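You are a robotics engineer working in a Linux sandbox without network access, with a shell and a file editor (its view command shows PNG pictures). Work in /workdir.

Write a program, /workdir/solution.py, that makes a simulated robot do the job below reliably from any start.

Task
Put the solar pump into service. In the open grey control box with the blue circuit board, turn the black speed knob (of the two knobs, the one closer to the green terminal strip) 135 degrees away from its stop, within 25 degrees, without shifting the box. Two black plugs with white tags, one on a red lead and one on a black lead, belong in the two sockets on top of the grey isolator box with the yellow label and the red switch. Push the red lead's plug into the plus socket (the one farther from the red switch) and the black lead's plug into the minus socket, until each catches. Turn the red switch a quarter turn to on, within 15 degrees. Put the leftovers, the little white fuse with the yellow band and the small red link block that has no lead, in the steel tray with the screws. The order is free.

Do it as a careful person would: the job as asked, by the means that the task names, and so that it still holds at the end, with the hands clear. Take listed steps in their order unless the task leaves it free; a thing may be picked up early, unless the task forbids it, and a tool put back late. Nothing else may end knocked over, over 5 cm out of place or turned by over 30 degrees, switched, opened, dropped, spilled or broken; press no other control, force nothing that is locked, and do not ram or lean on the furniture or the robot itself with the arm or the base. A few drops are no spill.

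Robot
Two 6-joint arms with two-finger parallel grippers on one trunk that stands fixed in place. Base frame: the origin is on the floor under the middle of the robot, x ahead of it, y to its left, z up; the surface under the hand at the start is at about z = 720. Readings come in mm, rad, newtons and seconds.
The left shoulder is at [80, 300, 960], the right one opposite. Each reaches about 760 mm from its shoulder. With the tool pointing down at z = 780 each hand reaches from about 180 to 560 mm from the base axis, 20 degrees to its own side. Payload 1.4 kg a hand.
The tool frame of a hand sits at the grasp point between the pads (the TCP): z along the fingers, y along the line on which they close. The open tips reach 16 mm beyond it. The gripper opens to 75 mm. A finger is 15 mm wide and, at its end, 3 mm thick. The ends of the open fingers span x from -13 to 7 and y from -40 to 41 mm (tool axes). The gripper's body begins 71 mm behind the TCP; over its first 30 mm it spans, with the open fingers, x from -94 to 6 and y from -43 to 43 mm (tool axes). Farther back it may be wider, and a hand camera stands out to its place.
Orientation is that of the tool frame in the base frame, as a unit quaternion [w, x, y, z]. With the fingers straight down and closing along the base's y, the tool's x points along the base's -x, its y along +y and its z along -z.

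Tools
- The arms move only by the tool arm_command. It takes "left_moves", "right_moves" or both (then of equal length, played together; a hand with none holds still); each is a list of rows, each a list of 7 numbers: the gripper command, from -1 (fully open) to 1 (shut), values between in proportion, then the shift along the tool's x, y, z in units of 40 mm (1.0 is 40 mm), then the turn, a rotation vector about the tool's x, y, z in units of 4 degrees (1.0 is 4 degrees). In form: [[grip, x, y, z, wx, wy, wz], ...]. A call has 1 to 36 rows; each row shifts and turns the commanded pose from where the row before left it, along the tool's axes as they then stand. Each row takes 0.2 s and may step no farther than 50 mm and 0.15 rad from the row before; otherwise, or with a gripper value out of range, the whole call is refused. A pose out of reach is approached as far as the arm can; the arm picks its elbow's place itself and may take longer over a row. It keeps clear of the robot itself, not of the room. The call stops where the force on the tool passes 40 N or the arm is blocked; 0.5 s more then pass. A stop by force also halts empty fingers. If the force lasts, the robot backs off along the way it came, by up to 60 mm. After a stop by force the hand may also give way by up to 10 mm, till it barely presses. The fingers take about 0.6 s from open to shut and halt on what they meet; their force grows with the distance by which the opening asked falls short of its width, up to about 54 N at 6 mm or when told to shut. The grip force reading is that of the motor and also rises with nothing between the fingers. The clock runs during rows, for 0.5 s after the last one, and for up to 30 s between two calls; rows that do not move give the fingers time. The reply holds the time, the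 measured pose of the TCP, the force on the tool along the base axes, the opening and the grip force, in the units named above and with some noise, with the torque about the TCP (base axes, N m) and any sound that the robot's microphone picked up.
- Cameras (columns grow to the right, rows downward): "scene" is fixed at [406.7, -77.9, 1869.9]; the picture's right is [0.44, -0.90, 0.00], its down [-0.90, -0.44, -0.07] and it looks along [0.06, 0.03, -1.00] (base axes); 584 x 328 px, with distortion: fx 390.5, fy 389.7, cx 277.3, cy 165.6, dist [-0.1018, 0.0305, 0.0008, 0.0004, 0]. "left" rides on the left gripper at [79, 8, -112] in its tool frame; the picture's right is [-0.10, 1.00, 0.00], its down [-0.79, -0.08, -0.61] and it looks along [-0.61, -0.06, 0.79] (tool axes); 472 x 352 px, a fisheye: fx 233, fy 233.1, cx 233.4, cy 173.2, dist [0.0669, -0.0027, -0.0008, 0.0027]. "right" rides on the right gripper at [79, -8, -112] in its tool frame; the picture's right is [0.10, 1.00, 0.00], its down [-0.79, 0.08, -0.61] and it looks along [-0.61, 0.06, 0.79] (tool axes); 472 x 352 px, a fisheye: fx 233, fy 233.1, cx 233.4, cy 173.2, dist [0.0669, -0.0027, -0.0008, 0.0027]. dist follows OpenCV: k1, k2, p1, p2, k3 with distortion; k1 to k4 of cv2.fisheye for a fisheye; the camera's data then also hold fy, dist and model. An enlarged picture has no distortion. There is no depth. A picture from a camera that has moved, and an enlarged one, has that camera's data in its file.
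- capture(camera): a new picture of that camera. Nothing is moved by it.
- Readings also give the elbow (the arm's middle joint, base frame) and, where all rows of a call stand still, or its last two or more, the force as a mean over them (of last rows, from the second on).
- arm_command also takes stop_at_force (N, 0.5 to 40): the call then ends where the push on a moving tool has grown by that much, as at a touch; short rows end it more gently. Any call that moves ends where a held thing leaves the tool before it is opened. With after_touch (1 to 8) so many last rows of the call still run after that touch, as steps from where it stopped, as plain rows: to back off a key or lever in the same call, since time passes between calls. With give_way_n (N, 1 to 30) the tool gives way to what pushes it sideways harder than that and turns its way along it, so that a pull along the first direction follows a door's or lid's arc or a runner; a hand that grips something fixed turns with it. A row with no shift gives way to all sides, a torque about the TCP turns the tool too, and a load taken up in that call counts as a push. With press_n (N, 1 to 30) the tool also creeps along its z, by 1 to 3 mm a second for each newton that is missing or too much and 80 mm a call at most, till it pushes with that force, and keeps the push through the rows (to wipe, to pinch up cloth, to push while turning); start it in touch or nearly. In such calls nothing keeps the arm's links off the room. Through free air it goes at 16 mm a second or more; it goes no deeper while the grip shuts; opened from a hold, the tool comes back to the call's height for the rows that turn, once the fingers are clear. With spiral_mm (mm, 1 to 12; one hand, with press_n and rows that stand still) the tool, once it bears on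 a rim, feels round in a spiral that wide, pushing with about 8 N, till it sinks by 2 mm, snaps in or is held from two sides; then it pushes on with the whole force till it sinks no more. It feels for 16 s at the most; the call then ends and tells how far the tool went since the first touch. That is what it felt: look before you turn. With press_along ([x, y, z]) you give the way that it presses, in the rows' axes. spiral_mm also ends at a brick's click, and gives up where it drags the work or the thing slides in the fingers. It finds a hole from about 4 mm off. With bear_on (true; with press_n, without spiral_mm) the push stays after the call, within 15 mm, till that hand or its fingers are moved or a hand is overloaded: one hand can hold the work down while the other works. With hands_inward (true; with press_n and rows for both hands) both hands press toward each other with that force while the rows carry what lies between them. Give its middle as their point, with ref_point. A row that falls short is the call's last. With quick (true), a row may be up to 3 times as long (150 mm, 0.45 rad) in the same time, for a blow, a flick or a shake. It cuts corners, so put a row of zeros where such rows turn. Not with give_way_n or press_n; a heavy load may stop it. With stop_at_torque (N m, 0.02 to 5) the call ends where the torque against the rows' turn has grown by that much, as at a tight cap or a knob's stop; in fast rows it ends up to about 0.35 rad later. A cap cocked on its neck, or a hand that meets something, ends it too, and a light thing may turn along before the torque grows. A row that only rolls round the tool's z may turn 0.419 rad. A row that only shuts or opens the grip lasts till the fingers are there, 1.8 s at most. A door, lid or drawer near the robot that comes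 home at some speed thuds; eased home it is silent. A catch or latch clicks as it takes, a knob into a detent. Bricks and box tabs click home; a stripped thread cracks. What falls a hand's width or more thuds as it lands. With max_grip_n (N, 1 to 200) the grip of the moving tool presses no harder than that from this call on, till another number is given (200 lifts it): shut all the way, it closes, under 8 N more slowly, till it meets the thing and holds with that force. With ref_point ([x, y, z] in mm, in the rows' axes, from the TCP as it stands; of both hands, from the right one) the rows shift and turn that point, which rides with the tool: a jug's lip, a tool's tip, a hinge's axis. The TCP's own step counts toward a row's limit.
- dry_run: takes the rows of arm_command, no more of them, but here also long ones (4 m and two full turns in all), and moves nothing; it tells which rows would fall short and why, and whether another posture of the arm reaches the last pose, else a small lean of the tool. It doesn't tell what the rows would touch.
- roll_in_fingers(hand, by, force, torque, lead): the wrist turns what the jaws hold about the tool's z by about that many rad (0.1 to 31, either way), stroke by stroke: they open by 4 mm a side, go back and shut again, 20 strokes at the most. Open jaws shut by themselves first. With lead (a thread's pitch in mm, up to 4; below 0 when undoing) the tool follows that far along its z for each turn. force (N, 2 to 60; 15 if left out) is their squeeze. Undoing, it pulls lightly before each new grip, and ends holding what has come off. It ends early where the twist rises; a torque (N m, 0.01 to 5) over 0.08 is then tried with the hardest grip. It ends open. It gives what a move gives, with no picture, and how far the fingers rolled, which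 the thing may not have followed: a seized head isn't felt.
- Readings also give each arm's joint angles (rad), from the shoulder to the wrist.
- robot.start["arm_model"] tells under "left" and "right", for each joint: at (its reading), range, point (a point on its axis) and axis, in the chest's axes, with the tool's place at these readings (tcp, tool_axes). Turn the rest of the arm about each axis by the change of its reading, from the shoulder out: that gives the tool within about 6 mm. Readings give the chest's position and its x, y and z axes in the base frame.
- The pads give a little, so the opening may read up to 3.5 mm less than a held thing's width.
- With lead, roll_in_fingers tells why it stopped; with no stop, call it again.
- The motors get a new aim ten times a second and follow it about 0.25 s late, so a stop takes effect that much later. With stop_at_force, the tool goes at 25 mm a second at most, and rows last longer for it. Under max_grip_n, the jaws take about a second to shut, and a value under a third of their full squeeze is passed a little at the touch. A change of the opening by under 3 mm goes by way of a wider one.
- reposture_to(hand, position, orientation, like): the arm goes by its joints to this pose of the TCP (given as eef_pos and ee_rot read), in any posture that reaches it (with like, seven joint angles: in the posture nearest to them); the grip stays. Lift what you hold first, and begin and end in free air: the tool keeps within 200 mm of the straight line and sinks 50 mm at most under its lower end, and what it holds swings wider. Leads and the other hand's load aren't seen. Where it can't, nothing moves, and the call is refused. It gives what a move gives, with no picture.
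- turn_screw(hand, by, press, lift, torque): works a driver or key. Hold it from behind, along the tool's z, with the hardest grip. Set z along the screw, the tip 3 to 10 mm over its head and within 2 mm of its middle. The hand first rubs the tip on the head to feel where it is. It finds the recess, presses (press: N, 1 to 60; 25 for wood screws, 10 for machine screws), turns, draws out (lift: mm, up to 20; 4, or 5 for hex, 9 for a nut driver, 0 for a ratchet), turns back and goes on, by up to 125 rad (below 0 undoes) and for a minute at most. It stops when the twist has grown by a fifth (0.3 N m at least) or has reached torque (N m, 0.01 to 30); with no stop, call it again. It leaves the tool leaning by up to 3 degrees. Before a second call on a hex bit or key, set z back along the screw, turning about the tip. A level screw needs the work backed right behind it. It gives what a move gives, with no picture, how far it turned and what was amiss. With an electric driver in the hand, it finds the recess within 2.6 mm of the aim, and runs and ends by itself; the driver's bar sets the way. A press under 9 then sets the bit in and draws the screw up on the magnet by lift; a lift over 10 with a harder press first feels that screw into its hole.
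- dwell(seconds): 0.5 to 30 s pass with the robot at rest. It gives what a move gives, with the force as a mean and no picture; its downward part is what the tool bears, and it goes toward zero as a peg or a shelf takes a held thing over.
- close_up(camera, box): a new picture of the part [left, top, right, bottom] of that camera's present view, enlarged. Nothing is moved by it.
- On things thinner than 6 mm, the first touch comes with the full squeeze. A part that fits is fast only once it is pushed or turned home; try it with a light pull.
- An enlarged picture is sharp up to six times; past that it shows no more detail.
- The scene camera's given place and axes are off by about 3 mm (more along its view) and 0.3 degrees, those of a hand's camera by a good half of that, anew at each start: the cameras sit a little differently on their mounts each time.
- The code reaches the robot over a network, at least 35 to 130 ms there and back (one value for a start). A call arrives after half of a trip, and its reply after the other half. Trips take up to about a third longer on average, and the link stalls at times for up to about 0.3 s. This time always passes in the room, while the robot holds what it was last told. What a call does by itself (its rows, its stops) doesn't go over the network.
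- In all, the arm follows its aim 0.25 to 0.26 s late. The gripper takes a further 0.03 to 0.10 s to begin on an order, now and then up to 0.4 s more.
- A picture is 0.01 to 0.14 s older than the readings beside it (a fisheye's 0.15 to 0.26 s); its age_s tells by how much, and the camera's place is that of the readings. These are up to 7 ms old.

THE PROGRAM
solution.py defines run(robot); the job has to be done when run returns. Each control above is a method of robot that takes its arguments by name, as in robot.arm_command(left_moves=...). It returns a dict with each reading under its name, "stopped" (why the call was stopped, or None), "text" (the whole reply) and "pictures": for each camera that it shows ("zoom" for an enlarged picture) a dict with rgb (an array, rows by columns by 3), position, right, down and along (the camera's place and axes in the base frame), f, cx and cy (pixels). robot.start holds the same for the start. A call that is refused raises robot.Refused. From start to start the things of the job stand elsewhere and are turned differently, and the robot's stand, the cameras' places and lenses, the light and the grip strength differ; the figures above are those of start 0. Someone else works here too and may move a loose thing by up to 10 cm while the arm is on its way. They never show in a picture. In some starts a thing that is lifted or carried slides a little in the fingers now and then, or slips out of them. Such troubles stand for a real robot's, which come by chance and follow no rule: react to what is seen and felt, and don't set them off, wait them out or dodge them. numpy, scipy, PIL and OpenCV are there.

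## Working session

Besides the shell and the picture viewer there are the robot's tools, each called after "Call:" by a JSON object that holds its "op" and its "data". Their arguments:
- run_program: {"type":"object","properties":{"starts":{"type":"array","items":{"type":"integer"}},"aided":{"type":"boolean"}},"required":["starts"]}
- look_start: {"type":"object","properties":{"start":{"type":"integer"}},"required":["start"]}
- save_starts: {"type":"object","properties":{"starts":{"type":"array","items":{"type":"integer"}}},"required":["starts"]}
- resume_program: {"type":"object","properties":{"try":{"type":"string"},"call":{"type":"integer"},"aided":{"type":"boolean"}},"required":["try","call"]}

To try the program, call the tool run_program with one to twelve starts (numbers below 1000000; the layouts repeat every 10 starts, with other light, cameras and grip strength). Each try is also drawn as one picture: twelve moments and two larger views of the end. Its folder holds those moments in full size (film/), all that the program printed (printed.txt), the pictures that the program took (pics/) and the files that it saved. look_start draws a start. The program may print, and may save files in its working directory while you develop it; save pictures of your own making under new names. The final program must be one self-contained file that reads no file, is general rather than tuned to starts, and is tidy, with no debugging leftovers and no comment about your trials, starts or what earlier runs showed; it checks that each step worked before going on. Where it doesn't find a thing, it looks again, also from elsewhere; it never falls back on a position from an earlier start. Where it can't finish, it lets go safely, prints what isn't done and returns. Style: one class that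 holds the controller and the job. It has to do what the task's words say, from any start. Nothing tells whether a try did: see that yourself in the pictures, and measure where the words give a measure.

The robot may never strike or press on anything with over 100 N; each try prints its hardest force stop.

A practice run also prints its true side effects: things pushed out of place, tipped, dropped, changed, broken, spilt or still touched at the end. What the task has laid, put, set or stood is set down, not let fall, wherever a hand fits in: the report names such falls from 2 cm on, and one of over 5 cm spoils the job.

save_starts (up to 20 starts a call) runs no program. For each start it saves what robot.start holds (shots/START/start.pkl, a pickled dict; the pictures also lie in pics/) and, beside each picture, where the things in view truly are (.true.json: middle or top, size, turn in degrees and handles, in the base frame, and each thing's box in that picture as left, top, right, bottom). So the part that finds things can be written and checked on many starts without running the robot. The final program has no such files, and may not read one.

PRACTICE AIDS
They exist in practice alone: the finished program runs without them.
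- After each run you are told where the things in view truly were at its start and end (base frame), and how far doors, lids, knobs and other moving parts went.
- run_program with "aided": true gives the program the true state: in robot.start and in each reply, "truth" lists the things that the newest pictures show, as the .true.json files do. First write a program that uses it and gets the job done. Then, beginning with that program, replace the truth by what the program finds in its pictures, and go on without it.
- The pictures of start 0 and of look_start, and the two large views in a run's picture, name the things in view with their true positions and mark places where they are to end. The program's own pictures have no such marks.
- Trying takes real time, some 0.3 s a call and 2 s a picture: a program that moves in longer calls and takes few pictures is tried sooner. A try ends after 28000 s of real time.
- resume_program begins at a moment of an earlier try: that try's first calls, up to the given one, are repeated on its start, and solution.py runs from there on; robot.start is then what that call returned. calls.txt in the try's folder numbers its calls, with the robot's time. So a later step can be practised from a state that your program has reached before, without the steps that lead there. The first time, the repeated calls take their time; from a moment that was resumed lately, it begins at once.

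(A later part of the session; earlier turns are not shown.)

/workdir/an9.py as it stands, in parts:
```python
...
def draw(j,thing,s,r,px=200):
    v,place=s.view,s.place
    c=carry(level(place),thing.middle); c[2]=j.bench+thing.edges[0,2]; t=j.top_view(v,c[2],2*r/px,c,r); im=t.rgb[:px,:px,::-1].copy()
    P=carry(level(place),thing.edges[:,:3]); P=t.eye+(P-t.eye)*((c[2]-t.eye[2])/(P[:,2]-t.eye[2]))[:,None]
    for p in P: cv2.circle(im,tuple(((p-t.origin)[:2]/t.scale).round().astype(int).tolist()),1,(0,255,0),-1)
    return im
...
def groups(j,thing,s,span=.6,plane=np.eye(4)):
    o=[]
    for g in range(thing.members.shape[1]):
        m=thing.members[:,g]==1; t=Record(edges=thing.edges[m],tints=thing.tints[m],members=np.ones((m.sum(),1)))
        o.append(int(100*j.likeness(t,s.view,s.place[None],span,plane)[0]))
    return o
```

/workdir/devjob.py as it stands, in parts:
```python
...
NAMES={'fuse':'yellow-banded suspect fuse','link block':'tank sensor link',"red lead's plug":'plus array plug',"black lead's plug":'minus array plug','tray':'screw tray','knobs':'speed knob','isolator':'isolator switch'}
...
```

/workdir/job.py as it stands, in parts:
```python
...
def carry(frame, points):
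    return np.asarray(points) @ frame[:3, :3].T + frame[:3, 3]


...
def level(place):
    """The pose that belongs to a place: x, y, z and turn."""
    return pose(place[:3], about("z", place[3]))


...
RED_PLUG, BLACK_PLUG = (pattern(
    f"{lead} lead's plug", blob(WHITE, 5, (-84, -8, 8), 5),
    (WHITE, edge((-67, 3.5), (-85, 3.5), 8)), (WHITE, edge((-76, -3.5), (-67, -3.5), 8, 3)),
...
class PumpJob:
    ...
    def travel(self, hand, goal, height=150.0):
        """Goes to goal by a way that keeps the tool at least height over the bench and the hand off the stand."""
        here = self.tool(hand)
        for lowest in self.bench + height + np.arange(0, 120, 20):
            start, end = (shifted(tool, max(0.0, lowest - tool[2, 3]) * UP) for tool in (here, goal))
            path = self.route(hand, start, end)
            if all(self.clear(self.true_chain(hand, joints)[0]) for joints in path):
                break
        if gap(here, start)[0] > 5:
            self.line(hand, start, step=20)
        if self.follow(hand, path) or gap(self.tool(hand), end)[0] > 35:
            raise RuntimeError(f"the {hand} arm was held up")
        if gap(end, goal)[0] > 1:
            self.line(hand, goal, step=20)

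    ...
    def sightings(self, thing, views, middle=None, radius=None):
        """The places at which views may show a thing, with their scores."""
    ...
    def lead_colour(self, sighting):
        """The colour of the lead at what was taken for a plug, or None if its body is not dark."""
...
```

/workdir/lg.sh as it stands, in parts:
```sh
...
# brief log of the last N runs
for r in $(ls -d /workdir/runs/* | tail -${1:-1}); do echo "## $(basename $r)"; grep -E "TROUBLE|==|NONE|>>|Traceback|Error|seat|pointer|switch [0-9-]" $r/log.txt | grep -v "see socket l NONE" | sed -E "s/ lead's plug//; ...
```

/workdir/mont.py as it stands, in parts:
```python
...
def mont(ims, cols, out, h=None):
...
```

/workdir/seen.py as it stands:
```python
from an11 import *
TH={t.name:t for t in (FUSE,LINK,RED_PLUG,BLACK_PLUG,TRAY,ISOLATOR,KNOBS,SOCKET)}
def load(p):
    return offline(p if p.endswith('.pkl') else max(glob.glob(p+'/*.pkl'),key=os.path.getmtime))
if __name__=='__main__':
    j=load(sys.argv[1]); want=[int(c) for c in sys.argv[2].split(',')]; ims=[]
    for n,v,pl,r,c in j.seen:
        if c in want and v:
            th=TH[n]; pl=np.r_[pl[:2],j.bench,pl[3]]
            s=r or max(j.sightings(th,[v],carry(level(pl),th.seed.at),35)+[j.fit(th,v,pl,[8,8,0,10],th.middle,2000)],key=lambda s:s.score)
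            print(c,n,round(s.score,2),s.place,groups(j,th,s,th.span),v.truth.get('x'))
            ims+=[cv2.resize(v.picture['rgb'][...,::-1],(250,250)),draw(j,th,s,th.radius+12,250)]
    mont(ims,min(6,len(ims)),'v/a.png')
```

Call:
{"op": "run_program", "data": {"starts": [15,16,17,18,19,23], "aided": true}}

```text
start 15: the program ran to its end; ended at 1718 s after 883 calls; force stops 0; side effects: none; picture: runs/029_start15/film.png
truly, at the start (base frame, mm): speed knob middle [642.0, 239.0, 773.0], turned to 0.0 degrees (shut 0.0, open 270.0); plus array plug middle [469.0, -21.0, 729.0], turned 0.0 degrees; array isolator box middle [730.0, -230.0, 780.0], turned -90.0 degrees; minus array plug middle [501.0, 220.0, 729.0], turned 171.0 degrees; isolator switch middle [715.0, -278.0, 794.0], turned to 0.0 degrees (shut 0.0, open 90.0); yellow-banded suspect fuse middle [205.0, 90.0, 725.0], turned -58.0 degrees; screw tray middle [197.0, -188.0, 728.0], turned 177.0 degrees; tank sensor link middle [264.0, -30.0, 727.0], turned -90.0 degrees; knurled cover screw middle [195.0, -152.0, 728.0], turned -134.0 degrees; knurled cover screw middle [194.0, -175.0, 728.0], turned -134.0 degrees; knurled cover screw middle [193.0, -198.0, 728.0], turned -134.0 degrees; knurled cover screw middle [192.0, -221.0, 728.0], turned -134.0 degrees; sensor gland nut middle [539.0, 276.0, 767.0], turned to 0.0 degrees (shut 0.0, open 180.0); pump gland nut middle [542.0, 307.0, 767.0], turned to 0.0 degrees (shut 0.0, open 180.0); solar gland nut middle [552.0, 342.0, 767.0], turned to 0.0 degrees (shut 0.0, open 180.0); battery gland nut middle [559.0, 366.0, 767.0], turned to 0.0 degrees (shut 0.0, open 180.0)
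truly, at the end (base frame, mm): plus array plug middle [469.0, -21.0, 729.0], turned 0.0 degrees; array isolator box middle [730.0, -230.0, 780.0], turned -90.0 degrees; minus array plug middle [689.0, -184.0, 831.0], turned 94.0 degrees; isolator switch middle [716.0, -279.0, 794.0], turned to 89.4 degrees (shut 0.0, open 90.0); yellow-banded suspect fuse middle [217.0, -218.0, 729.0], turned -95.0 degrees; screw tray middle [197.0, -188.0, 728.0], turned 177.0 degrees; tank sensor link middle [219.0, -172.0, 732.0], turned 176.0 degrees; knurled cover screw middle [192.0, -221.0, 728.0], turned -134.0 degrees; knurled cover screw middle [193.0, -198.0, 728.0], turned -134.0 degrees; knurled cover screw middle [194.0, -174.0, 728.0], turned -113.0 degrees; knurled cover screw middle [195.0, -152.0, 728.0], turned -134.0 degrees; tank test switch middle [222.0, -149.0, 728.0], turned to -20.0 degrees (shut -20.0, open 20.0)
truly, parts that move: speed knob turns from 0 (shut) to 270 (open) degrees: 0 at the start, 0 to 134.6 on the way, 133.9 at the end; isolator switch turns from 0 (shut) to 90 (open) degrees: 0 at the start, 0 to 90 on the way, 89.4 at the end; sensor gland nut turns from 0 (shut) to 180 (open) degrees: 0 at the start, 0 to 0 on the way, 0 at the end; pump gland nut turns from 0 (shut) to 180 (open) degrees: 0 at the start, 0 to 0 on the way, 0 at the end; solar gland nut turns from 0 (shut) to 180 (open) degrees: 0 at the start, 0 to 0 on the way, 0 at the end; battery gland nut turns from 0 (shut) to 180 (open) degrees: 0 at the start, 0 to 0 on the way, 0 at the end; mode switch turns from -25 (shut) to 25 (open) degrees: 0 at the start, 0 to 0 on the way, 0 at the end; TANK terminal screw turns from 0 (shut) to 360 (open) degrees: 0 at the start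, 0 to 0 on the way, 0 at the end

start 16: the program ran to its end; ended at 1477 s after 883 calls; force stops 0; side effects: none; picture: runs/029_start16/film.png
truly, at the start (base frame, mm): speed knob middle [592.0, 239.0, 773.0], turned to 0.0 degrees (shut 0.0, open 270.0); plus array plug middle [419.0, -21.0, 729.0], turned 0.0 degrees; array isolator box middle [680.0, -230.0, 780.0], turned -90.0 degrees; minus array plug middle [451.0, 220.0, 729.0], turned 171.0 degrees; isolator switch middle [665.0, -278.0, 794.0], turned to 0.0 degrees (shut 0.0, open 90.0); yellow-banded suspect fuse middle [278.0, 64.0, 725.0], turned -113.0 degrees; screw tray middle [297.0, -244.0, 728.0], turned 53.0 degrees; tank sensor link middle [214.0, -30.0, 727.0], turned -90.0 degrees; knurled cover screw middle [272.0, -221.0, 728.0], turned 102.0 degrees; knurled cover screw middle [291.0, -235.0, 728.0], turned 102.0 degrees; sensor gland nut middle [489.0, 276.0, 767.0], turned to 0.0 degrees (shut 0.0, open 180.0); pump gland nut middle [492.0, 308.0, 767.0], turned to 0.0 degrees (shut 0.0, open 180.0); knurled cover screw middle [309.0, -249.0, 728.0], turned 102.0 degrees; solar gland nut middle [502.0, 342.0, 767.0], turned to 0.0 degrees (shut 0.0, open 180.0); knurled cover screw middle [328.0, -262.0, 728.0], turned 102.0 degrees; battery gland nut middle [509.0, 366.0, 767.0], turned to 0.0 degrees (shut 0.0, open 180.0)
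truly, at the end (base frame, mm): speed knob middle [592.0, 239.0, 773.0], turned to 0.0 degrees (shut 0.0, open 270.0); plus array plug middle [324.0, -9.0, 727.0], turned 51.0 degrees; array isolator box middle [680.0, -230.0, 780.0], turned -90.0 degrees; minus array plug middle [451.0, 220.0, 729.0], turned 171.0 degrees; isolator switch middle [666.0, -279.0, 794.0], turned to 90.0 degrees (shut 0.0, open 90.0); yellow-banded suspect fuse middle [298.0, -280.0, 729.0], turned 144.0 degrees; screw tray middle [297.0, -244.0, 728.0], turned 53.0 degrees; tank sensor link middle [267.0, -254.0, 731.0], turned -124.0 degrees; black array lead middle [417.0, 582.0, 723.0]; tank test switch middle [250.0, -239.0, 727.0], turned to -20.0 degrees (shut -20.0, open 20.0); knurled cover screw middle [328.0, -263.0, 728.0], turned 102.0 degrees; knurled cover screw middle [309.0, -249.0, 728.0], turned 102.0 degrees; knurled cover screw middle [291.0, -235.0, 728.0], turned 102.0 degrees; knurled cover screw middle [272.0, -221.0, 728.0], turned 102.0 degrees; mode switch middle [504.0, 385.0, 778.0], turned to 0.0 degrees (shut -25.0, open 25.0); battery gland nut middle [509.0, 366.0, 767.0], turned to 0.0 degrees (shut 0.0, open 180.0)
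truly, parts that move: speed knob turns from 0 (shut) to 270 (open) degrees: 0 at the start, 0 to 0 on the way, 0 at the end; isolator switch turns from 0 (shut) to 90 (open) degrees: 0 at the start, 0 to 90 on the way, 90 at the end; sensor gland nut turns from 0 (shut) to 180 (open) degrees: 0 at the start, 0 to 0 on the way, 0 at the end; pump gland nut turns from 0 (shut) to 180 (open) degrees: 0 at the start, 0 to 0 on the way, 0 at the end; solar gland nut turns from 0 (shut) to 180 (open) degrees: 0 at the start, 0 to 0 on the way, 0 at the end; battery gland nut turns from 0 (shut) to 180 (open) degrees: 0 at the start, 0 to 0 on the way, 0 at the end; mode switch turns from -25 (shut) to 25 (open) degrees: 0 at the start, 0 to 0 on the way, 0 at the end; COM2 terminal screw turns from 0 (shut) to 360 (open) degrees: 0 at the start, 0 to 0 on the way, 0 at the end

start 17: the program ran to its end; ended at 1827 s after 985 calls; force stops 0; side effects: none; picture: runs/029_start17/film.png
truly, at the start (base frame, mm): plus array plug middle [419.0, 29.0, 729.0], turned 0.0 degrees; array isolator box middle [680.0, -180.0, 780.0], turned -90.0 degrees; minus array plug middle [451.0, 270.0, 729.0], turned 171.0 degrees; isolator switch middle [665.0, -228.0, 794.0], turned to 0.0 degrees (shut 0.0, open 90.0); yellow-banded suspect fuse middle [413.0, 108.0, 725.0], turned -20.0 degrees; screw tray middle [203.0, -207.0, 728.0], turned -95.0 degrees; tank sensor link middle [214.0, 20.0, 727.0], turned -90.0 degrees; knurled cover screw middle [236.0, -214.0, 728.0], turned -47.0 degrees; knurled cover screw middle [213.0, -212.0, 728.0], turned -47.0 degrees; knurled cover screw middle [190.0, -209.0, 728.0], turned -47.0 degrees; knurled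 cover screw middle [167.0, -207.0, 728.0], turned -47.0 degrees; solar gland nut middle [502.0, 392.0, 767.0], turned to 0.0 degrees (shut 0.0, open 180.0); battery gland nut middle [509.0, 416.0, 767.0], turned to 0.0 degrees (shut 0.0, open 180.0); pump gland nut middle [492.0, 357.0, 767.0], turned to 0.0 degrees (shut 0.0, open 180.0); P+ fork lug middle [475.0, -105.0, 724.0], turned 114.0 degrees; black array lead middle [417.0, 632.0, 723.0]
truly, at the end (base frame, mm): plus array plug middle [638.0, -100.0, 831.0], turned 114.0 degrees; array isolator box middle [680.0, -180.0, 780.0], turned -90.0 degrees; minus array plug middle [632.0, -146.0, 830.0], turned 109.0 degrees; isolator switch middle [666.0, -229.0, 794.0], turned to 89.1 degrees (shut 0.0, open 90.0); yellow-banded suspect fuse middle [413.0, 108.0, 725.0], turned -20.0 degrees; screw tray middle [203.0, -207.0, 728.0], turned -95.0 degrees; tank sensor link middle [214.0, 20.0, 727.0], turned -90.0 degrees; knurled cover screw middle [190.0, -209.0, 728.0], turned -47.0 degrees; knurled cover screw middle [213.0, -212.0, 728.0], turned -47.0 degrees; knurled cover screw middle [236.0, -214.0, 728.0], turned -47.0 degrees; sealed battery No. 1 middle [480.0, -650.0, 770.0], turned -86.0 degrees; mode switch middle [504.0, 436.0, 778.0], turned to 0.0 degrees (shut -25.0, open 25.0); solar gland nut middle [501.0, 392.0, 767.0], turned to 0.0 degrees (shut 0.0, open 180.0); battery gland nut middle [509.0, 416.0, 767.0], turned to 0.0 degrees (shut 0.0, open 180.0); pump gland nut middle [492.0, 358.0, 767.0], turned to 0.0 degrees (shut 0.0, open 180.0); sensor gland nut middle [489.0, 327.0, 767.0], turned to 0.0 degrees (shut 0.0, open 180.0)
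truly, parts that move: isolator switch turns from 0 (shut) to 90 (open) degrees: 0 at the start, 0 to 89.1 on the way, 89.1 at the end; solar gland nut turns from 0 (shut) to 180 (open) degrees: 0 at the start, 0 to 0 on the way, 0 at the end; battery gland nut turns from 0 (shut) to 180 (open) degrees: 0 at the start, 0 to 0 on the way, 0 at the end; pump gland nut turns from 0 (shut) to 180 (open) degrees: 0 at the start, 0 to 0 on the way, 0 at the end; speed knob turns from 0 (shut) to 270 (open) degrees: 0 at the start, 0 to 139.8 on the way, 139.8 at the end; mode switch turns from -25 (shut) to 25 (open) degrees: 0 at the start, 0 to 0 on the way, 0 at the end; sensor gland nut turns from 0 (shut) to 180 (open) degrees: 0 at the start, 0 to 0 on the way, 0 at the end; TANK terminal screw turns from 0 (shut) to 360 (open) degrees: 0 at the start, 0 to 0 on the way, 0 at the end

start 18: the program ran to its end; ended at 1328 s after 764 calls; force stops 0; side effects: none; picture: runs/029_start18/film.png
truly, at the start (base frame, mm): plus array plug middle [469.0, 29.0, 729.0], turned 0.0 degrees; array isolator box middle [730.0, -180.0, 780.0], turned -90.0 degrees; minus array plug middle [501.0, 270.0, 729.0], turned 171.0 degrees; isolator switch middle [715.0, -228.0, 794.0], turned to 0.0 degrees (shut 0.0, open 90.0); yellow-banded suspect fuse middle [359.0, 146.0, 725.0], turned -65.0 degrees; screw tray middle [243.0, -140.0, 728.0], turned -69.0 degrees; tank sensor link middle [264.0, 20.0, 727.0], turned -90.0 degrees; red array lead middle [490.0, -243.0, 723.0]; knurled cover screw middle [275.0, -131.0, 728.0], turned -21.0 degrees; knurled cover screw middle [254.0, -140.0, 728.0], turned -21.0 degrees; knurled cover screw middle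 [232.0, -148.0, 728.0], turned -21.0 degrees; knurled cover screw middle [211.0, -156.0, 728.0], turned -21.0 degrees; terminal screwdriver middle [597.0, -137.0, 732.0], turned 2.0 degrees; P+ fork lug middle [525.0, -105.0, 724.0], turned 114.0 degrees; black test probe middle [692.0, -399.0, 726.0], turned -90.0 degrees; black test lead middle [705.0, -346.0, 727.0]
truly, at the end (base frame, mm): plus array plug middle [688.0, -99.0, 830.0], turned 113.0 degrees; array isolator box middle [730.0, -180.0, 780.0], turned -90.0 degrees; minus array plug middle [691.0, -143.0, 829.0], turned 90.0 degrees; isolator switch middle [716.0, -229.0, 794.0], turned to 90.0 degrees (shut 0.0, open 90.0); yellow-banded suspect fuse middle [251.0, -102.0, 729.0], turned 21.0 degrees; screw tray middle [243.0, -140.0, 728.0], turned -69.0 degrees; tank sensor link middle [391.0, 0.0, 727.0], turned -49.0 degrees; knurled cover screw middle [211.0, -156.0, 728.0], turned -21.0 degrees; mode switch middle [554.0, 436.0, 778.0], turned to 0.0 degrees (shut -25.0, open 25.0); knurled cover screw middle [232.0, -148.0, 728.0], turned -21.0 degrees
truly, parts that move: isolator switch turns from 0 (shut) to 90 (open) degrees: 0 at the start, 0 to 90 on the way, 90 at the end; mode switch turns from -25 (shut) to 25 (open) degrees: 0 at the start, 0 to 0 on the way, 0 at the end; speed knob turns from 0 (shut) to 270 (open) degrees: 0 at the start, 0 to 135.5 on the way, 135.5 at the end; sensor gland nut turns from 0 (shut) to 180 (open) degrees: 0 at the start, 0 to 0 on the way, 0 at the end; pump gland nut turns from 0 (shut) to 180 (open) degrees: 0 at the start, 0 to 0 on the way, 0 at the end; solar gland nut turns from 0 (shut) to 180 (open) degrees: 0 at the start, 0 to 0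 on the way, 0 at the end; battery gland nut turns from 0 (shut) to 180 (open) degrees: 0 at the start, 0 to 0 on the way, 0 at the end; tank test switch turns from -20 (shut) to 20 (open) degrees: -20 at the start, -20 to -20 on the way, -20 at the end

start 19: the program ran to its end; ended at 2161 s after 1201 calls; force stops 0; side effects: none; picture: runs/029_start19/film.png
truly, at the start (base frame, mm): plus array plug middle [419.0, 29.0, 729.0], turned 0.0 degrees; array isolator box middle [680.0, -180.0, 780.0], turned -90.0 degrees; minus array plug middle [451.0, 270.0, 729.0], turned 171.0 degrees; isolator switch middle [665.0, -228.0, 794.0], turned to 0.0 degrees (shut 0.0, open 90.0); yellow-banded suspect fuse middle [260.0, 66.0, 725.0], turned -19.0 degrees; screw tray middle [278.0, -160.0, 728.0], turned -160.0 degrees; tank sensor link middle [214.0, 20.0, 727.0], turned -90.0 degrees; knurled cover screw middle [263.0, -128.0, 728.0], turned -112.0 degrees; knurled cover screw middle [270.0, -149.0, 728.0], turned -112.0 degrees; knurled cover screw middle [278.0, -171.0, 728.0], turned -112.0 degrees; knurled cover screw middle [286.0, -193.0, 728.0], turned -112.0 degrees; solar gland nut middle [502.0, 392.0, 767.0], turned to 0.0 degrees (shut 0.0, open 180.0); battery gland nut middle [509.0, 416.0, 767.0], turned to 0.0 degrees (shut 0.0, open 180.0); pump gland nut middle [492.0, 357.0, 767.0], turned to 0.0 degrees (shut 0.0, open 180.0); sensor gland nut middle [489.0, 326.0, 767.0], turned to 0.0 degrees (shut 0.0, open 180.0); black array lead middle [417.0, 632.0, 723.0]
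truly, at the end (base frame, mm): plus array plug middle [419.0, 29.0, 729.0], turned 0.0 degrees; array isolator box middle [680.0, -180.0, 780.0], turned -90.0 degrees; minus array plug middle [638.0, -144.0, 829.0], turned 110.0 degrees; isolator switch middle [666.0, -229.0, 794.0], turned to 89.4 degrees (shut 0.0, open 90.0); yellow-banded suspect fuse middle [260.0, 66.0, 725.0], turned -19.0 degrees; screw tray middle [278.0, -160.0, 728.0], turned -160.0 degrees; tank sensor link middle [293.0, -134.0, 731.0], turned -159.0 degrees; mode switch middle [504.0, 435.0, 778.0], turned to 0.0 degrees (shut -25.0, open 25.0); sealed battery No. 1 middle [480.0, -650.0, 770.0], turned -86.0 degrees; P- fork lug middle [421.0, 342.0, 724.0], turned -156.0 degrees; solar gland nut middle [501.0, 392.0, 767.0], turned to 0.0 degrees (shut 0.0, open 180.0); battery gland nut middle [509.0, 416.0, 767.0], turned to 0.0 degrees (shut 0.0, open 180.0); pump gland nut middle [492.0, 358.0, 767.0], turned to 0.0 degrees (shut 0.0, open 180.0); knurled cover screw middle [286.0, -193.0, 728.0], turned -112.0 degrees; sensor gland nut middle [489.0, 326.0, 767.0], turned to 0.0 degrees (shut 0.0, open 180.0); knurled cover screw middle [278.0, -171.0, 728.0], turned -112.0 degrees
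truly, parts that move: isolator switch turns from 0 (shut) to 90 (open) degrees: 0 at the start, 0 to 89.4 on the way, 89.4 at the end; solar gland nut turns from 0 (shut) to 180 (open) degrees: 0 at the start, 0 to 0 on the way, 0 at the end; battery gland nut turns from 0 (shut) to 180 (open) degrees: 0 at the start, 0 to 0 on the way, 0 at the end; pump gland nut turns from 0 (shut) to 180 (open) degrees: 0 at the start, 0 to 0 on the way, 0 at the end; sensor gland nut turns from 0 (shut) to 180 (open) degrees: 0 at the start, 0 to 0 on the way, 0 at the end; speed knob turns from 0 (shut) to 270 (open) degrees: 0 at the start, 0 to 140.5 on the way, 140.4 at the end; mode switch turns from -25 (shut) to 25 (open) degrees: 0 at the start, 0 to 0 on the way, 0 at the end; TANK terminal screw turns from 0 (shut) to 360 (open) degrees: 0 at the start, 0 to 0 on the way, 0 at the end

start 23: the program ran to its end; ended at 860 s after 425 calls; force stops 0; side effects: none; picture: runs/029_start23/film.png
truly, at the start (base frame, mm): speed knob middle [592.0, 289.0, 773.0], turned to 0.0 degrees (shut 0.0, open 270.0); plus array plug middle [419.0, 29.0, 729.0], turned 0.0 degrees; array isolator box middle [680.0, -180.0, 780.0], turned -90.0 degrees; minus array plug middle [451.0, 270.0, 729.0], turned 171.0 degrees; isolator switch middle [665.0, -228.0, 794.0], turned to 0.0 degrees (shut 0.0, open 90.0); yellow-banded suspect fuse middle [270.0, 142.0, 725.0], turned -86.0 degrees; screw tray middle [306.0, -44.0, 728.0], turned -173.0 degrees; tank sensor link middle [214.0, 20.0, 727.0], turned -90.0 degrees; knurled cover screw middle [307.0, -78.0, 728.0], turned -124.0 degrees; knurled cover screw middle [304.0, -55.0, 728.0], turned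 -124.0 degrees; knurled cover screw middle [301.0, -32.0, 728.0], turned -124.0 degrees; knurled cover screw middle [298.0, -9.0, 728.0], turned -124.0 degrees; solar gland nut middle [502.0, 392.0, 767.0], turned to 0.0 degrees (shut 0.0, open 180.0); battery gland nut middle [509.0, 416.0, 767.0], turned to 0.0 degrees (shut 0.0, open 180.0); pump gland nut middle [492.0, 358.0, 767.0], turned to 0.0 degrees (shut 0.0, open 180.0); sensor gland nut middle [489.0, 326.0, 767.0], turned to 0.0 degrees (shut 0.0, open 180.0)
truly, at the end (base frame, mm): plus array plug middle [639.0, -101.0, 830.0], turned 114.0 degrees; array isolator box middle [680.0, -180.0, 780.0], turned -90.0 degrees; minus array plug middle [379.0, 58.0, 730.0], turned 52.0 degrees; isolator switch middle [666.0, -229.0, 794.0], turned to 88.9 degrees (shut 0.0, open 90.0); yellow-banded suspect fuse middle [335.0, -62.0, 729.0], turned -82.0 degrees; screw tray middle [306.0, -43.0, 728.0], turned -173.0 degrees; tank sensor link middle [332.0, -25.0, 731.0], turned -174.0 degrees; P- fork lug middle [445.0, 602.0, 724.0], turned 9.0 degrees; mode switch middle [505.0, 435.0, 778.0], turned to 0.0 degrees (shut -25.0, open 25.0); sealed battery No. 1 middle [480.0, -650.0, 770.0], turned -86.0 degrees; solar gland nut middle [502.0, 392.0, 767.0], turned to 0.0 degrees (shut 0.0, open 180.0); battery gland nut middle [509.0, 416.0, 767.0], turned to 0.0 degrees (shut 0.0, open 180.0); pump gland nut middle [492.0, 357.0, 767.0], turned to 0.0 degrees (shut 0.0, open 180.0); sensor gland nut middle [489.0, 326.0, 767.0], turned to 0.0 degrees (shut 0.0, open 180.0); W fork lug middle [448.0, 705.0, 724.0], turned -25.0 degrees
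truly, parts that move: speed knob turns from 0 (shut) to 270 (open) degrees: 0 at the start, 0 to 144.2 on the way, 144.1 at the end; isolator switch turns from 0 (shut) to 90 (open) degrees: 0 at the start, 0 to 88.9 on the way, 88.9 at the end; solar gland nut turns from 0 (shut) to 180 (open) degrees: 0 at the start, 0 to 0 on the way, 0 at the end; battery gland nut turns from 0 (shut) to 180 (open) degrees: 0 at the start, 0 to 0 on the way, 0 at the end; pump gland nut turns from 0 (shut) to 180 (open) degrees: 0 at the start, 0 to 0 on the way, 0 at the end; sensor gland nut turns from 0 (shut) to 180 (open) degrees: 0 at the start, 0 to 0 on the way, 0 at the end; mode switch turns from -25 (shut) to 25 (open) degrees: 0 at the start, 0 to 0 on the way, 0 at the end; TANK terminal screw turns from 0 (shut) to 360 (open) degrees: 0 at the start, 0 to 0 on the way, 0 at the end
```

```bash
cd /workdir && for r in runs/029*; do echo "## $r"; grep -E "TROUBLE|==|>>|Traceback|Error" $r/log.txt | grep -v heard | sed -E "s/ lead's plug//; s/>> arm_command //; s/RuntimeError//" | cut -c1-100 | tr '\n' ';'; echo; grep NONE $r/log.txt | awk '{print $3,$4}' | sort | uniq -c | tr '\n' ';'; echo; done
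```

```text
## runs/029_start15
79 == calibrate  ok 142s t=93;101   right hand out of reach, approached as far as the arm can: row 1 (row 1: the arm would meet th;135 == clear_away fuse ok 186s t=228;183 == clear_away link block ok 94s t=304;237 == set_knob  ok 164s t=430;325 TROUBLE plug_in ("the red was not found");405 TROUBLE plug_in ("the red was not found");481 TROUBLE plug_in ("the red was not found");482 == plug_in red the red lead's plug was not found 705s t=902;565   stops so far: 1 | stopped in row 22 (right hand): the arm was blocked; the commanded pose is n;597 == plug_in black ok 607s t=1193;622   right hand out of reach, approached as far as the arm can: row 1 (row 1: the arm can't take th;629 == switch_on  ok 61s t=1248;712 TROUBLE plug_in ("the red was not found");793 TROUBLE plug_in ("the red was not found");878 TROUBLE plug_in ("the red was not found");879 == plug_in red the red lead's plug was not found 740s t=1708;882 == plug_in black ok 6s t=1712;883 == park  ok 8s t=1718;
     19 red lead's;      2 socket l;
## runs/029_start16
80 == calibrate  ok 152s t=100;121 == clear_away fuse ok 158s t=197;161 == clear_away link block ok 87s t=264;244 TROUBLE set_knob ('the knobs was not found');328 TROUBLE set_knob ('the knobs was not found');412 TROUBLE set_knob ('the knobs was not found');413 == set_knob  the knobs was not found 589s t=683;466 TROUBLE plug_in ('the plug sits badly in the fingers');528 TROUBLE plug_in ('the plug sits badly in the fingers');592 TROUBLE plug_in ('the plug sits badly in the fingers');607 == plug_in red the plug sits badly in the fingers 624s t=1016;617 TROUBLE plug_in ("the black has moved");626 TROUBLE plug_in ("the black has moved");635 TROUBLE plug_in ("the black has moved");636 == plug_in black the black lead's plug has moved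 105s t=1090;665 == switch_on  ok 51s t=1140;711 TROUBLE plug_in ('the plug sits badly in the fingers');774 TROUBLE plug_in ('the plug sits badly in the fingers');837 TROUBLE plug_in ('the plug sits badly in the fingers');851 == plug_in red the plug sits badly in the fingers 470s t=1420;861 TROUBLE plug_in ("the black has moved");870 TROUBLE plug_in ("the black has moved");880 TROUBLE plug_in ("the black has moved");881 == plug_in black the black lead's plug has moved 76s t=1473;883 == park  ok 5s t=1477;
      6 black lead's;     13 knobs l;     29 socket r;
## runs/029_start17
79 == calibrate  ok 152s t=96;182 TROUBLE clear_away ('the tray was not found');302 TROUBLE clear_away ('the tray was not found');416 TROUBLE clear_away ('the tray was not found');418 == clear_away fuse the tray was not found 831s t=691;530 TROUBLE clear_away ('the tray was not found');643 TROUBLE clear_away ('the tray was not found');756 TROUBLE clear_away ('the tray was not found');758 == clear_away link block the tray was not found 796s t=1285;791 == set_knob  ok 96s t=1364;845 == plug_in red ok 267s t=1518;947 == plug_in black ok 561s t=1754;977 == switch_on  ok 87s t=1809;980 == plug_in red ok 12s t=1815;983 == plug_in black ok 6s t=1818;985 == park  ok 12s t=1827;
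      4 socket l;      2 socket r;     36 tray l;     27 tray r;
## runs/029_start18
79 == calibrate  ok 149s t=94;121 == clear_away fuse ok 151s t=198;229 TROUBLE clear_away ('the tray was not found');352 TROUBLE clear_away ('the tray was not found');475 TROUBLE clear_away ('the tray was not found');490 == clear_away link block the tray was not found 928s t=740;543 == set_knob  ok 170s t=862;600 == plug_in red ok 279s t=1014;642 TROUBLE plug_in ("the black has moved");658 TROUBLE plug_in ("the black has moved");674 TROUBLE plug_in ("the black has moved");676 == plug_in black the black lead's plug has moved 183s t=1158;705 == switch_on  ok 59s t=1207;709 == plug_in red ok 8s t=1214;761 == plug_in black ok 218s t=1317;764 == park  ok 10s t=1328;
      7 black lead's;      3 socket l;     16 tray l;
## runs/029_start19
78 == calibrate  ok 154s t=95;196 TROUBLE clear_away ('the fuse was not found');320 TROUBLE clear_away ('the fuse was not found');449 TROUBLE clear_away ('the fuse was not found');451 == clear_away fuse the fuse was not found 687s t=666;495 == clear_away link block ok 107s t=748;546 == set_knob  ok 152s t=865;643 TROUBLE plug_in ("the red was not found");733 TROUBLE plug_in ("the red was not found");824 TROUBLE plug_in ("the red was not found");826 == plug_in red the red lead's plug was not found 736s t=1401;898 == plug_in black ok 316s t=1592;929 == switch_on  ok 68s t=1648;1013 TROUBLE plug_in ("the red was not found");1102 TROUBLE plug_in ("the red was not found");1194 TROUBLE plug_in ("the red was not found");1196 == plug_in red the red lead's plug was not found 804s t=2151;1200 == plug_in black ok 6s t=2156;1201 == park  ok 6s t=2161;
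     11 fuse l;     15 fuse r;     26 red lead's;      2 socket l;
## runs/029_start23
79 == calibrate  ok 150s t=98;123 == clear_away fuse ok 175s t=207;166 == clear_away link block ok 103s t=287;200 == set_knob  ok 123s t=378;265 == plug_in red ok 297s t=543;309 TROUBLE plug_in ("the black has moved");324 TROUBLE plug_in ("the black has moved");339 TROUBLE plug_in ("the black has moved");341 == plug_in black the black lead's plug has moved 263s t=718;348   stops so far: 1 | stopped in row 9 (right hand): the arm was blocked; the commanded pose is no;348 TROUBLE switch_on ('the right arm was held up');350   stops so far: 2 | stopped in row 1 (right hand): the arm was blocked; the commanded pose is no;383 == switch_on  ok 112s t=784;386 == plug_in red ok 8s t=790;387   stops so far: 3 | stopped in row 17 (right hand): the arm was blocked; the commanded pose is n;387 TROUBLE plug_in ('the right arm was held up');405 TROUBLE plug_in ("the black has moved");421 TROUBLE plug_in ("the black has moved");423 == plug_in black the black lead's plug has moved 73s t=854;425 == park  ok 5s t=860;
      5 black lead's;      2 socket l;
```

```bash
cd /workdir && cat > an22.py <<'EOF'
from seen import *
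from devjob import NAMES
def fails(r,name,k=2,skip=0):
    j=load('runs/'+r); out=[]
    for n,v,pl,res,c in j.seen:
        if n==name and v and not res:
            th=TH[n]; t=v.truth.get(NAMES.get(n,n))
            if n!='socket' and (not t or np.linalg.norm(carry(level(pl),th.middle)[:2]-t['centre'][:2])>70): continue
            out.append((j,th,v,pl,c,t))
    return out[skip:skip+k]
if __name__=='__main__':
  ims=[]
  for r,n,k in (('029_start15',"red lead's plug",1),('029_start19',"red lead's plug",1),('029_start16',"black lead's plug",1),('029_start18',"black lead's plug",1),('029_start23',"black lead's plug",1),('029_start16','knobs',1),('029_start16','socket',1),('029_start17','tray',1),('029_start18','tray',1),('029_start19','fuse',1)):
    F=fails(r,n,k)
    if not F: print(r,n,'no near view')
    for j,th,v,pl,c,t in F:
        pl=np.r_[pl[:2],j.bench,pl[3]]
        s=max(j.sightings(th,[v],carry(level(pl),th.seed.at),35)+[j.fit(th,v,pl,[8,8,0,10],th.middle,2000)],key=lambda s:s.score)
        print(r,c,n,round(s.score,2),s.place,pl,groups(j,th,s,th.span),t and t['centre'],hasattr(th,'lead') and j.lead_colour(s))
        ims+=[cv2.resize(v.picture['rgb'][...,::-1],(250,250)),draw(j,th,s,th.radius+12,250)]
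  mont(ims,6,'v/a.png')
EOF
python3 an22.py
```

```text
029_start15 251 red lead's plug 0.84 [460.5  26.7 720.1  89.5] [460.   25.2 720.1  89.5] [83, 86, 90, 93, 93, 90] [469.0, -21.0, 729.0] None
029_start19 560 red lead's plug 0.87 [407.1  78.9 722.2  89.8] [406.   75.5 722.2  89.7] [67, 81, 42, 27, 43, 46] [419.0, 29.0, 729.0] None
029_start16 617 black lead's plug 0.42 [441.5 170.6 722.4 -97. ] [441.4 175.1 722.4 -97.5] [64, 71, 56, 50, 63, 49] [451.0, 220.0, 729.0] black
029_start18 631 black lead's plug 0.82 [ 393.6 -148.4  722.2  -82.5] [ 395.6 -151.5  722.2  280. ] [89, 88, 91, 84, 91, 44] [383.0, -106.0, 729.0] None
029_start23 309 black lead's plug 0.86 [346.9  89.6 719.7 142.4] [342.1  84.  719.7 142.5] [78, 80, 91, 95, 87, 59] [379.0, 58.0, 730.0] None
029_start16 166 knobs 0.39 [581.4 240.1 722.4 -11.5] [584.9 238.1 722.4 -10.8] [80, 44, 56, 22, 59] [592.0, 239.0, 773.0] False
029_start16 451 socket 0.96 [ 604.6 -165.9  722.4    9.2] [ 636.4 -155.5  722.4    0. ] [95, 95] None False
029_start17 82 tray 0.43 [ 206.9 -207.2  720.7  174.6] [ 208.9 -206.9  720.7  173.9] [70, 63, 34, 52, 77, 32] [203.0, -207.0, 728.0] False
029_start18 147 tray 0.35 [ 243.9 -150.3  722.2 -159.2] [ 241.7 -139.1  722.2 -159.2] [4, 64, 35, 64, 76, 71] [243.0, -140.0, 728.0] False
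029_start19 87 fuse 0.3 [270.5  32.1 722.2  24.8] [251.8  64.  722.2 138.3] [30, 30, 30, 30] [260.0, 66.0, 725.0] False
```

View /workdir/v/a.png

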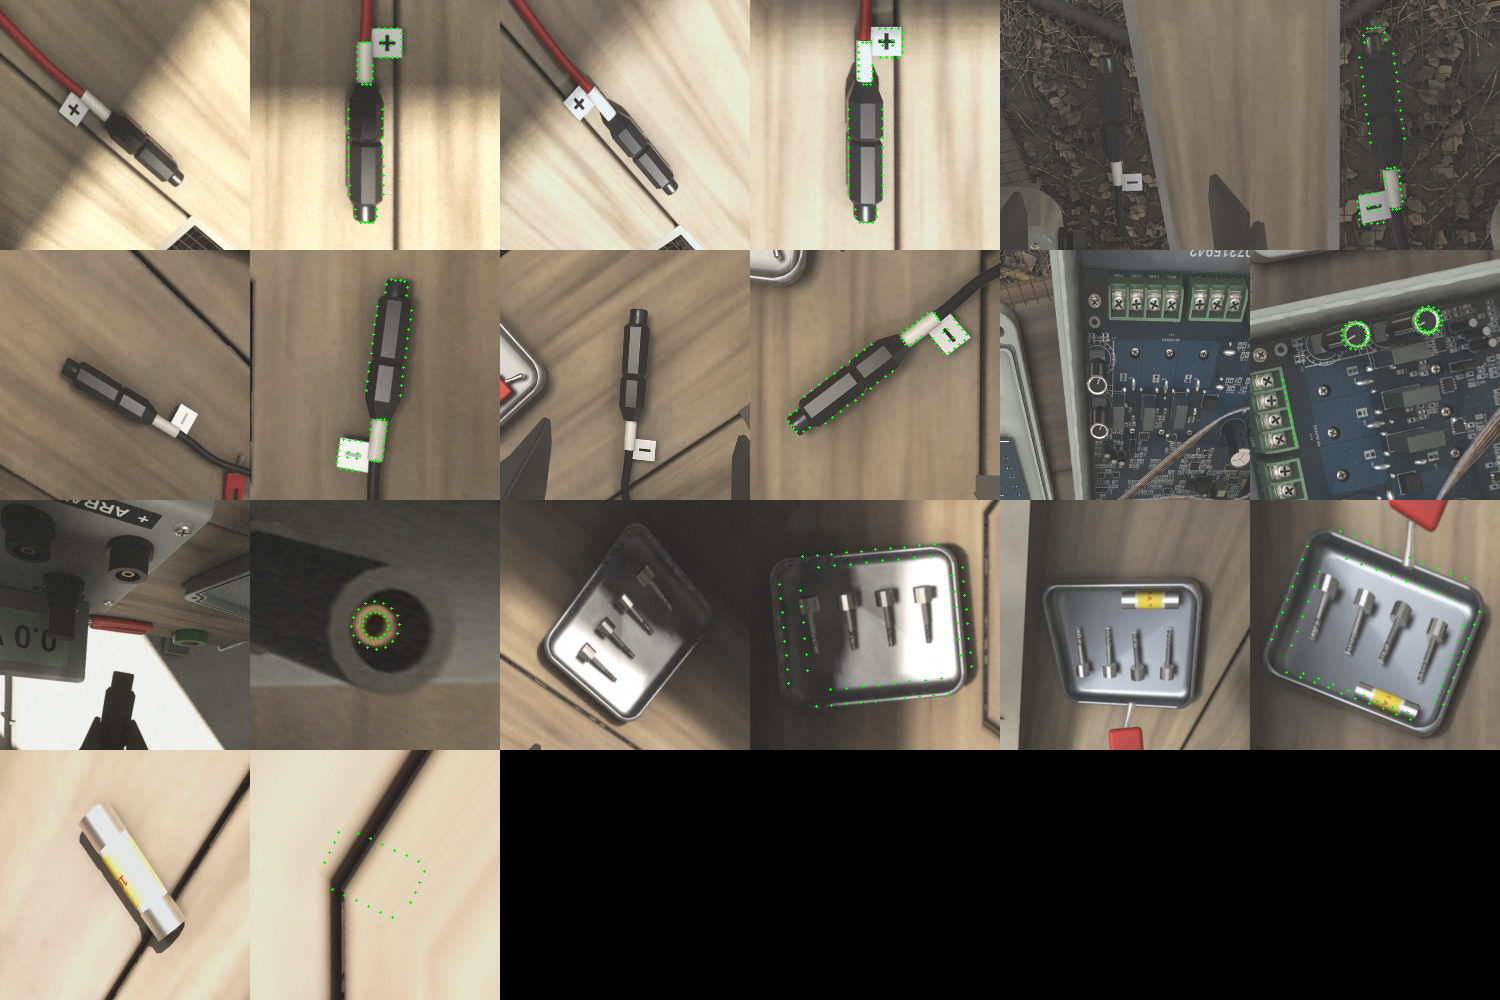

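```bash
cd /workdir && grep -E "^(41[3-9]|4[2-6][0-9]) " runs/029_start16/log.txt | cut -c1-150 | head -32; grep -E "^(33[0-9]|34[0-9]|35[0-2]|38[4-9]) " runs/029_start23/log.txt | cut -c1-220; grep -h "out of reach" runs/029_start15/log.txt | cut -c1-260
```

```text
413 == set_knob  the knobs was not found 589s t=683
413 saved c413
418 see isolator r 0.51 [ 652.4 -279.9    0.8] | c=[665, -278, 794] n=0
421 see socket r 0.93 [ 625.1 -155.9   80.3] | None
424 see socket r 0.87 [ 626.4 -203.4   -6.1] | None
427 see red lead's plug r 0.75 [407.   24.3  89.6] | c=[419, -21, 729] y=0 t=90
427 pick red lead's plug right [0.37, -0.0, -0.93] 12
431 see red lead's plug r 0.66 [406.   24.7  91.4] | c=[419, -21, 729] y=0 t=90
436 lowered 4 err [-0.9 -0.7 -0.8] 0.3
437 closed 14.6
438 picked w 14.6
444 see socket l 0.91 [ 621.3 -136.6   43.7] | None
444 side held plug l 0.9
446 see socket r 0.97 [ 607.  -164.2   45.3] | None
446 side held plug r 0.86
446 sight mouth [ 636.4 -155.5  780.1] tip [ 631.  -151.8  841.5] d [8.  5.3 1.1] ax [1.6 0.5]
449 see socket l 0.92 [ 621.5 -136.6  164.5] | None
449 side held plug l 0.91
451 see socket r NONE near [ 636.4 -155.5] | None
451 sight None
454 see socket l 0.88 [ 621.2 -136.7 -126.6] | None
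454 side held plug l 0.93
456 see socket r NONE near [ 636.4 -155.5] | None
456 sight None
459 see socket l 0.92 [ 621.3 -136.5 -131.1] | None
459 side held plug l 0.9
461 see socket r NONE near [ 636.4 -155.5] | None
461 sight None
464 see socket l 0.91 [ 621.5 -136.3  141.5] | None
464 side held plug l 0.88
466 see socket r NONE near [ 636.4 -155.5] | None
466 sight None
331 see black lead's plug l 0.80 [341.   82.3 142.6] | c=[379, 58, 730] y=52 t=90
331 pick black lead's plug right [0.37, -0.0, -0.93] 0
339 see black lead's plug r NONE near [341.   82.3] | c=[379, 58, 730] y=52 t=90
339 TROUBLE plug_in RuntimeError("the black lead's plug has moved")
341 == plug_in black lead's plug the black lead's plug has moved 263s t=718
341 saved c341
346 see isolator r 0.67 [ 674.5 -225.6    0.7] | c=[665, -228, 794] n=0
346 switch -2
348   >> arm_command stops so far: 1 | stopped in row 9 (right hand): the arm was blocked; the commanded pose is now the measured one
348 TROUBLE switch_on RuntimeError('the right arm was held up')
350   >> arm_command stops so far: 2 | stopped in row 1 (right hand): the arm was blocked; the commanded pose is now the measured one
386 see socket l NONE near [ 641.8 -100.5] | None
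386 side standing plug l 0.69
386 stands True [([639.0, -101.0, 830.0], 4), ([379.0, 58.0, 730.0], 90)]
386 == plug_in red lead's plug ok 8s t=790
386 saved c386
387   >> arm_command stops so far: 3 | stopped in row 17 (right hand): the arm was blocked; the commanded pose is now the measured one
387 TROUBLE plug_in RuntimeError('the right arm was held up')
101   >> arm_command right hand out of reach, approached as far as the arm can: row 1 (row 1: the arm would meet the robot's body; short by 6.0 mm and 0.0 rad)
622   >> arm_command right hand out of reach, approached as far as the arm can: row 1 (row 1: the arm can't take that pose from this posture; short by 0.0 mm and 0.052 rad)
```

View /workdir/runs/029_start16/film/00_0s.png

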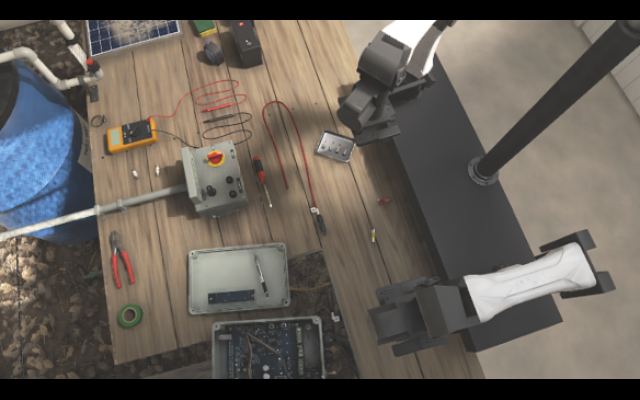

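```bash
cd /workdir && grep -E "isolator|^(3[5-9][0-9]|40[0-5]) " runs/029_start23/log.txt | cut -c1-130 | grep -v ">>" | head -24; cat > an23.py <<'EOF'
from seen import *
j=load('runs/029_start23')
for c in (345,347,348,349,350,351,352,386,387,388,389):
    t=j.trace[c]; print(c,*[f"{h} {t[h][0][:3,3]} z{np.round(t[h][0][:3,2],2).tolist()} g{t[h][1]:.1f}" for h in HANDS])
ims=[]
for n,v,pl,res,c in j.seen:
    if n=='isolator' and res:
        ims+=[cv2.resize(v.picture['rgb'][...,::-1],(300,300)),draw(j,ISOLATOR,res,100,300)]; print(c,j.eye(v)[:3,3],groups(j,ISOLATOR,res,2))
mont(ims[:6],6,'v/a.png')
EOF
python3 an23.py
```

```text
207 see isolator r 0.67 [ 678.4 -221.3    2.8] | c=[665, -228, 794] n=0
346 see isolator r 0.67 [ 674.5 -225.6    0.7] | c=[665, -228, 794] n=0
358 see isolator r 0.68 [ 672.  -223.     0.7] | c=[665, -228, 794] n=0
358 switch 1
365 lowered 5 err [1.4 2.4 4.8] 0.5
366 closed 9.9
383 see isolator r 0.53 [ 676.9 -222.5    0.3] | c=[666, -229, 794] n=88.9
383 switch 90
383 == switch_on  ok 112s t=784
383 saved c383
386 see socket l NONE near [ 641.8 -100.5] | None
386 side standing plug l 0.69
386 stands True [([639.0, -101.0, 830.0], 4), ([379.0, 58.0, 730.0], 90)]
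386 == plug_in red lead's plug ok 8s t=790
386 saved c386
387 TROUBLE plug_in RuntimeError('the right arm was held up')
397 see black lead's plug l 0.80 [341.9  82.6 142.3] | c=[379, 58, 730] y=52 t=90
397 pick black lead's plug right [0.37, -0.0, -0.93] 0
405 see black lead's plug r NONE near [341.9  82.6] | c=[379, 58, 730] y=52 t=90
405 TROUBLE plug_in RuntimeError("the black lead's plug has moved")
345 left [ 167.7  515.4 1002.2] z[-0.01, 0.07, -1.0] g-1.0 right [ 606.1 -189.7  939.6] z[0.44, 0.09, -0.89] g-1.0
347 left [ 167.7  515.4 1002.2] z[-0.01, 0.07, -1.0] g-1.0 right [ 606.1 -189.7  939.6] z[0.44, 0.09, -0.89] g0.1
348 left [ 167.7  515.4 1002.2] z[-0.01, 0.07, -1.0] g-1.0 right [ 658.9 -230.9  851.9] z[0.74, 0.0, -0.67] g0.1
349 left [ 167.7  515.4 1002.2] z[-0.01, 0.07, -1.0] g-1.0 right [ 658.9 -230.9  851.9] z[0.74, 0.0, -0.67] g0.1
350 left [ 167.7  515.4 1002.2] z[-0.01, 0.07, -1.0] g-1.0 right [ 647.  -232.   840.3] z[0.72, 0.0, -0.69] g0.1
351 left [ 167.7  515.4 1002.2] z[-0.01, 0.07, -1.0] g-1.0 right [ 647.  -232.   840.3] z[0.72, 0.0, -0.69] g0.1
352 left [ 167.7  515.4 1002.2] z[-0.01, 0.07, -1.0] g-1.0 right [ 623.8 -231.7  894.5] z[0.73, 0.0, -0.68] g0.1
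386 left [542.2  12.3 957.9] z[0.54, -0.66, -0.52] g-1.0 right [ 595.  -187.   935.2] z[0.4, 0.09, -0.91] g-1.0
387 left [542.2  12.3 957.9] z[0.54, -0.66, -0.52] g-1.0 right [ 180.3 -477.   995.3] z[-0.08, 0.11, -0.99] g-1.0
388 left [542.2  12.3 957.9] z[0.54, -0.66, -0.52] g-1.0 right [ 180.3 -477.   995.3] z[-0.08, 0.11, -0.99] g-1.0
389 left [ 529.4   38.7 1017.5] z[0.56, -0.66, -0.51] g-1.0 right [ 180.3 -477.   995.3] z[-0.08, 0.11, -0.99] g-1.0
207 [ 470.  -216.9  996.1] [75, 59, 78, 74]
346 [ 486.4 -214.4  991.9] [88, 55, 74, 89]
358 [ 480.  -217.3  995.5] [87, 56, 75, 89]
383 [ 477.6 -213.4  993.6] [58, 40, 73, 88]
```

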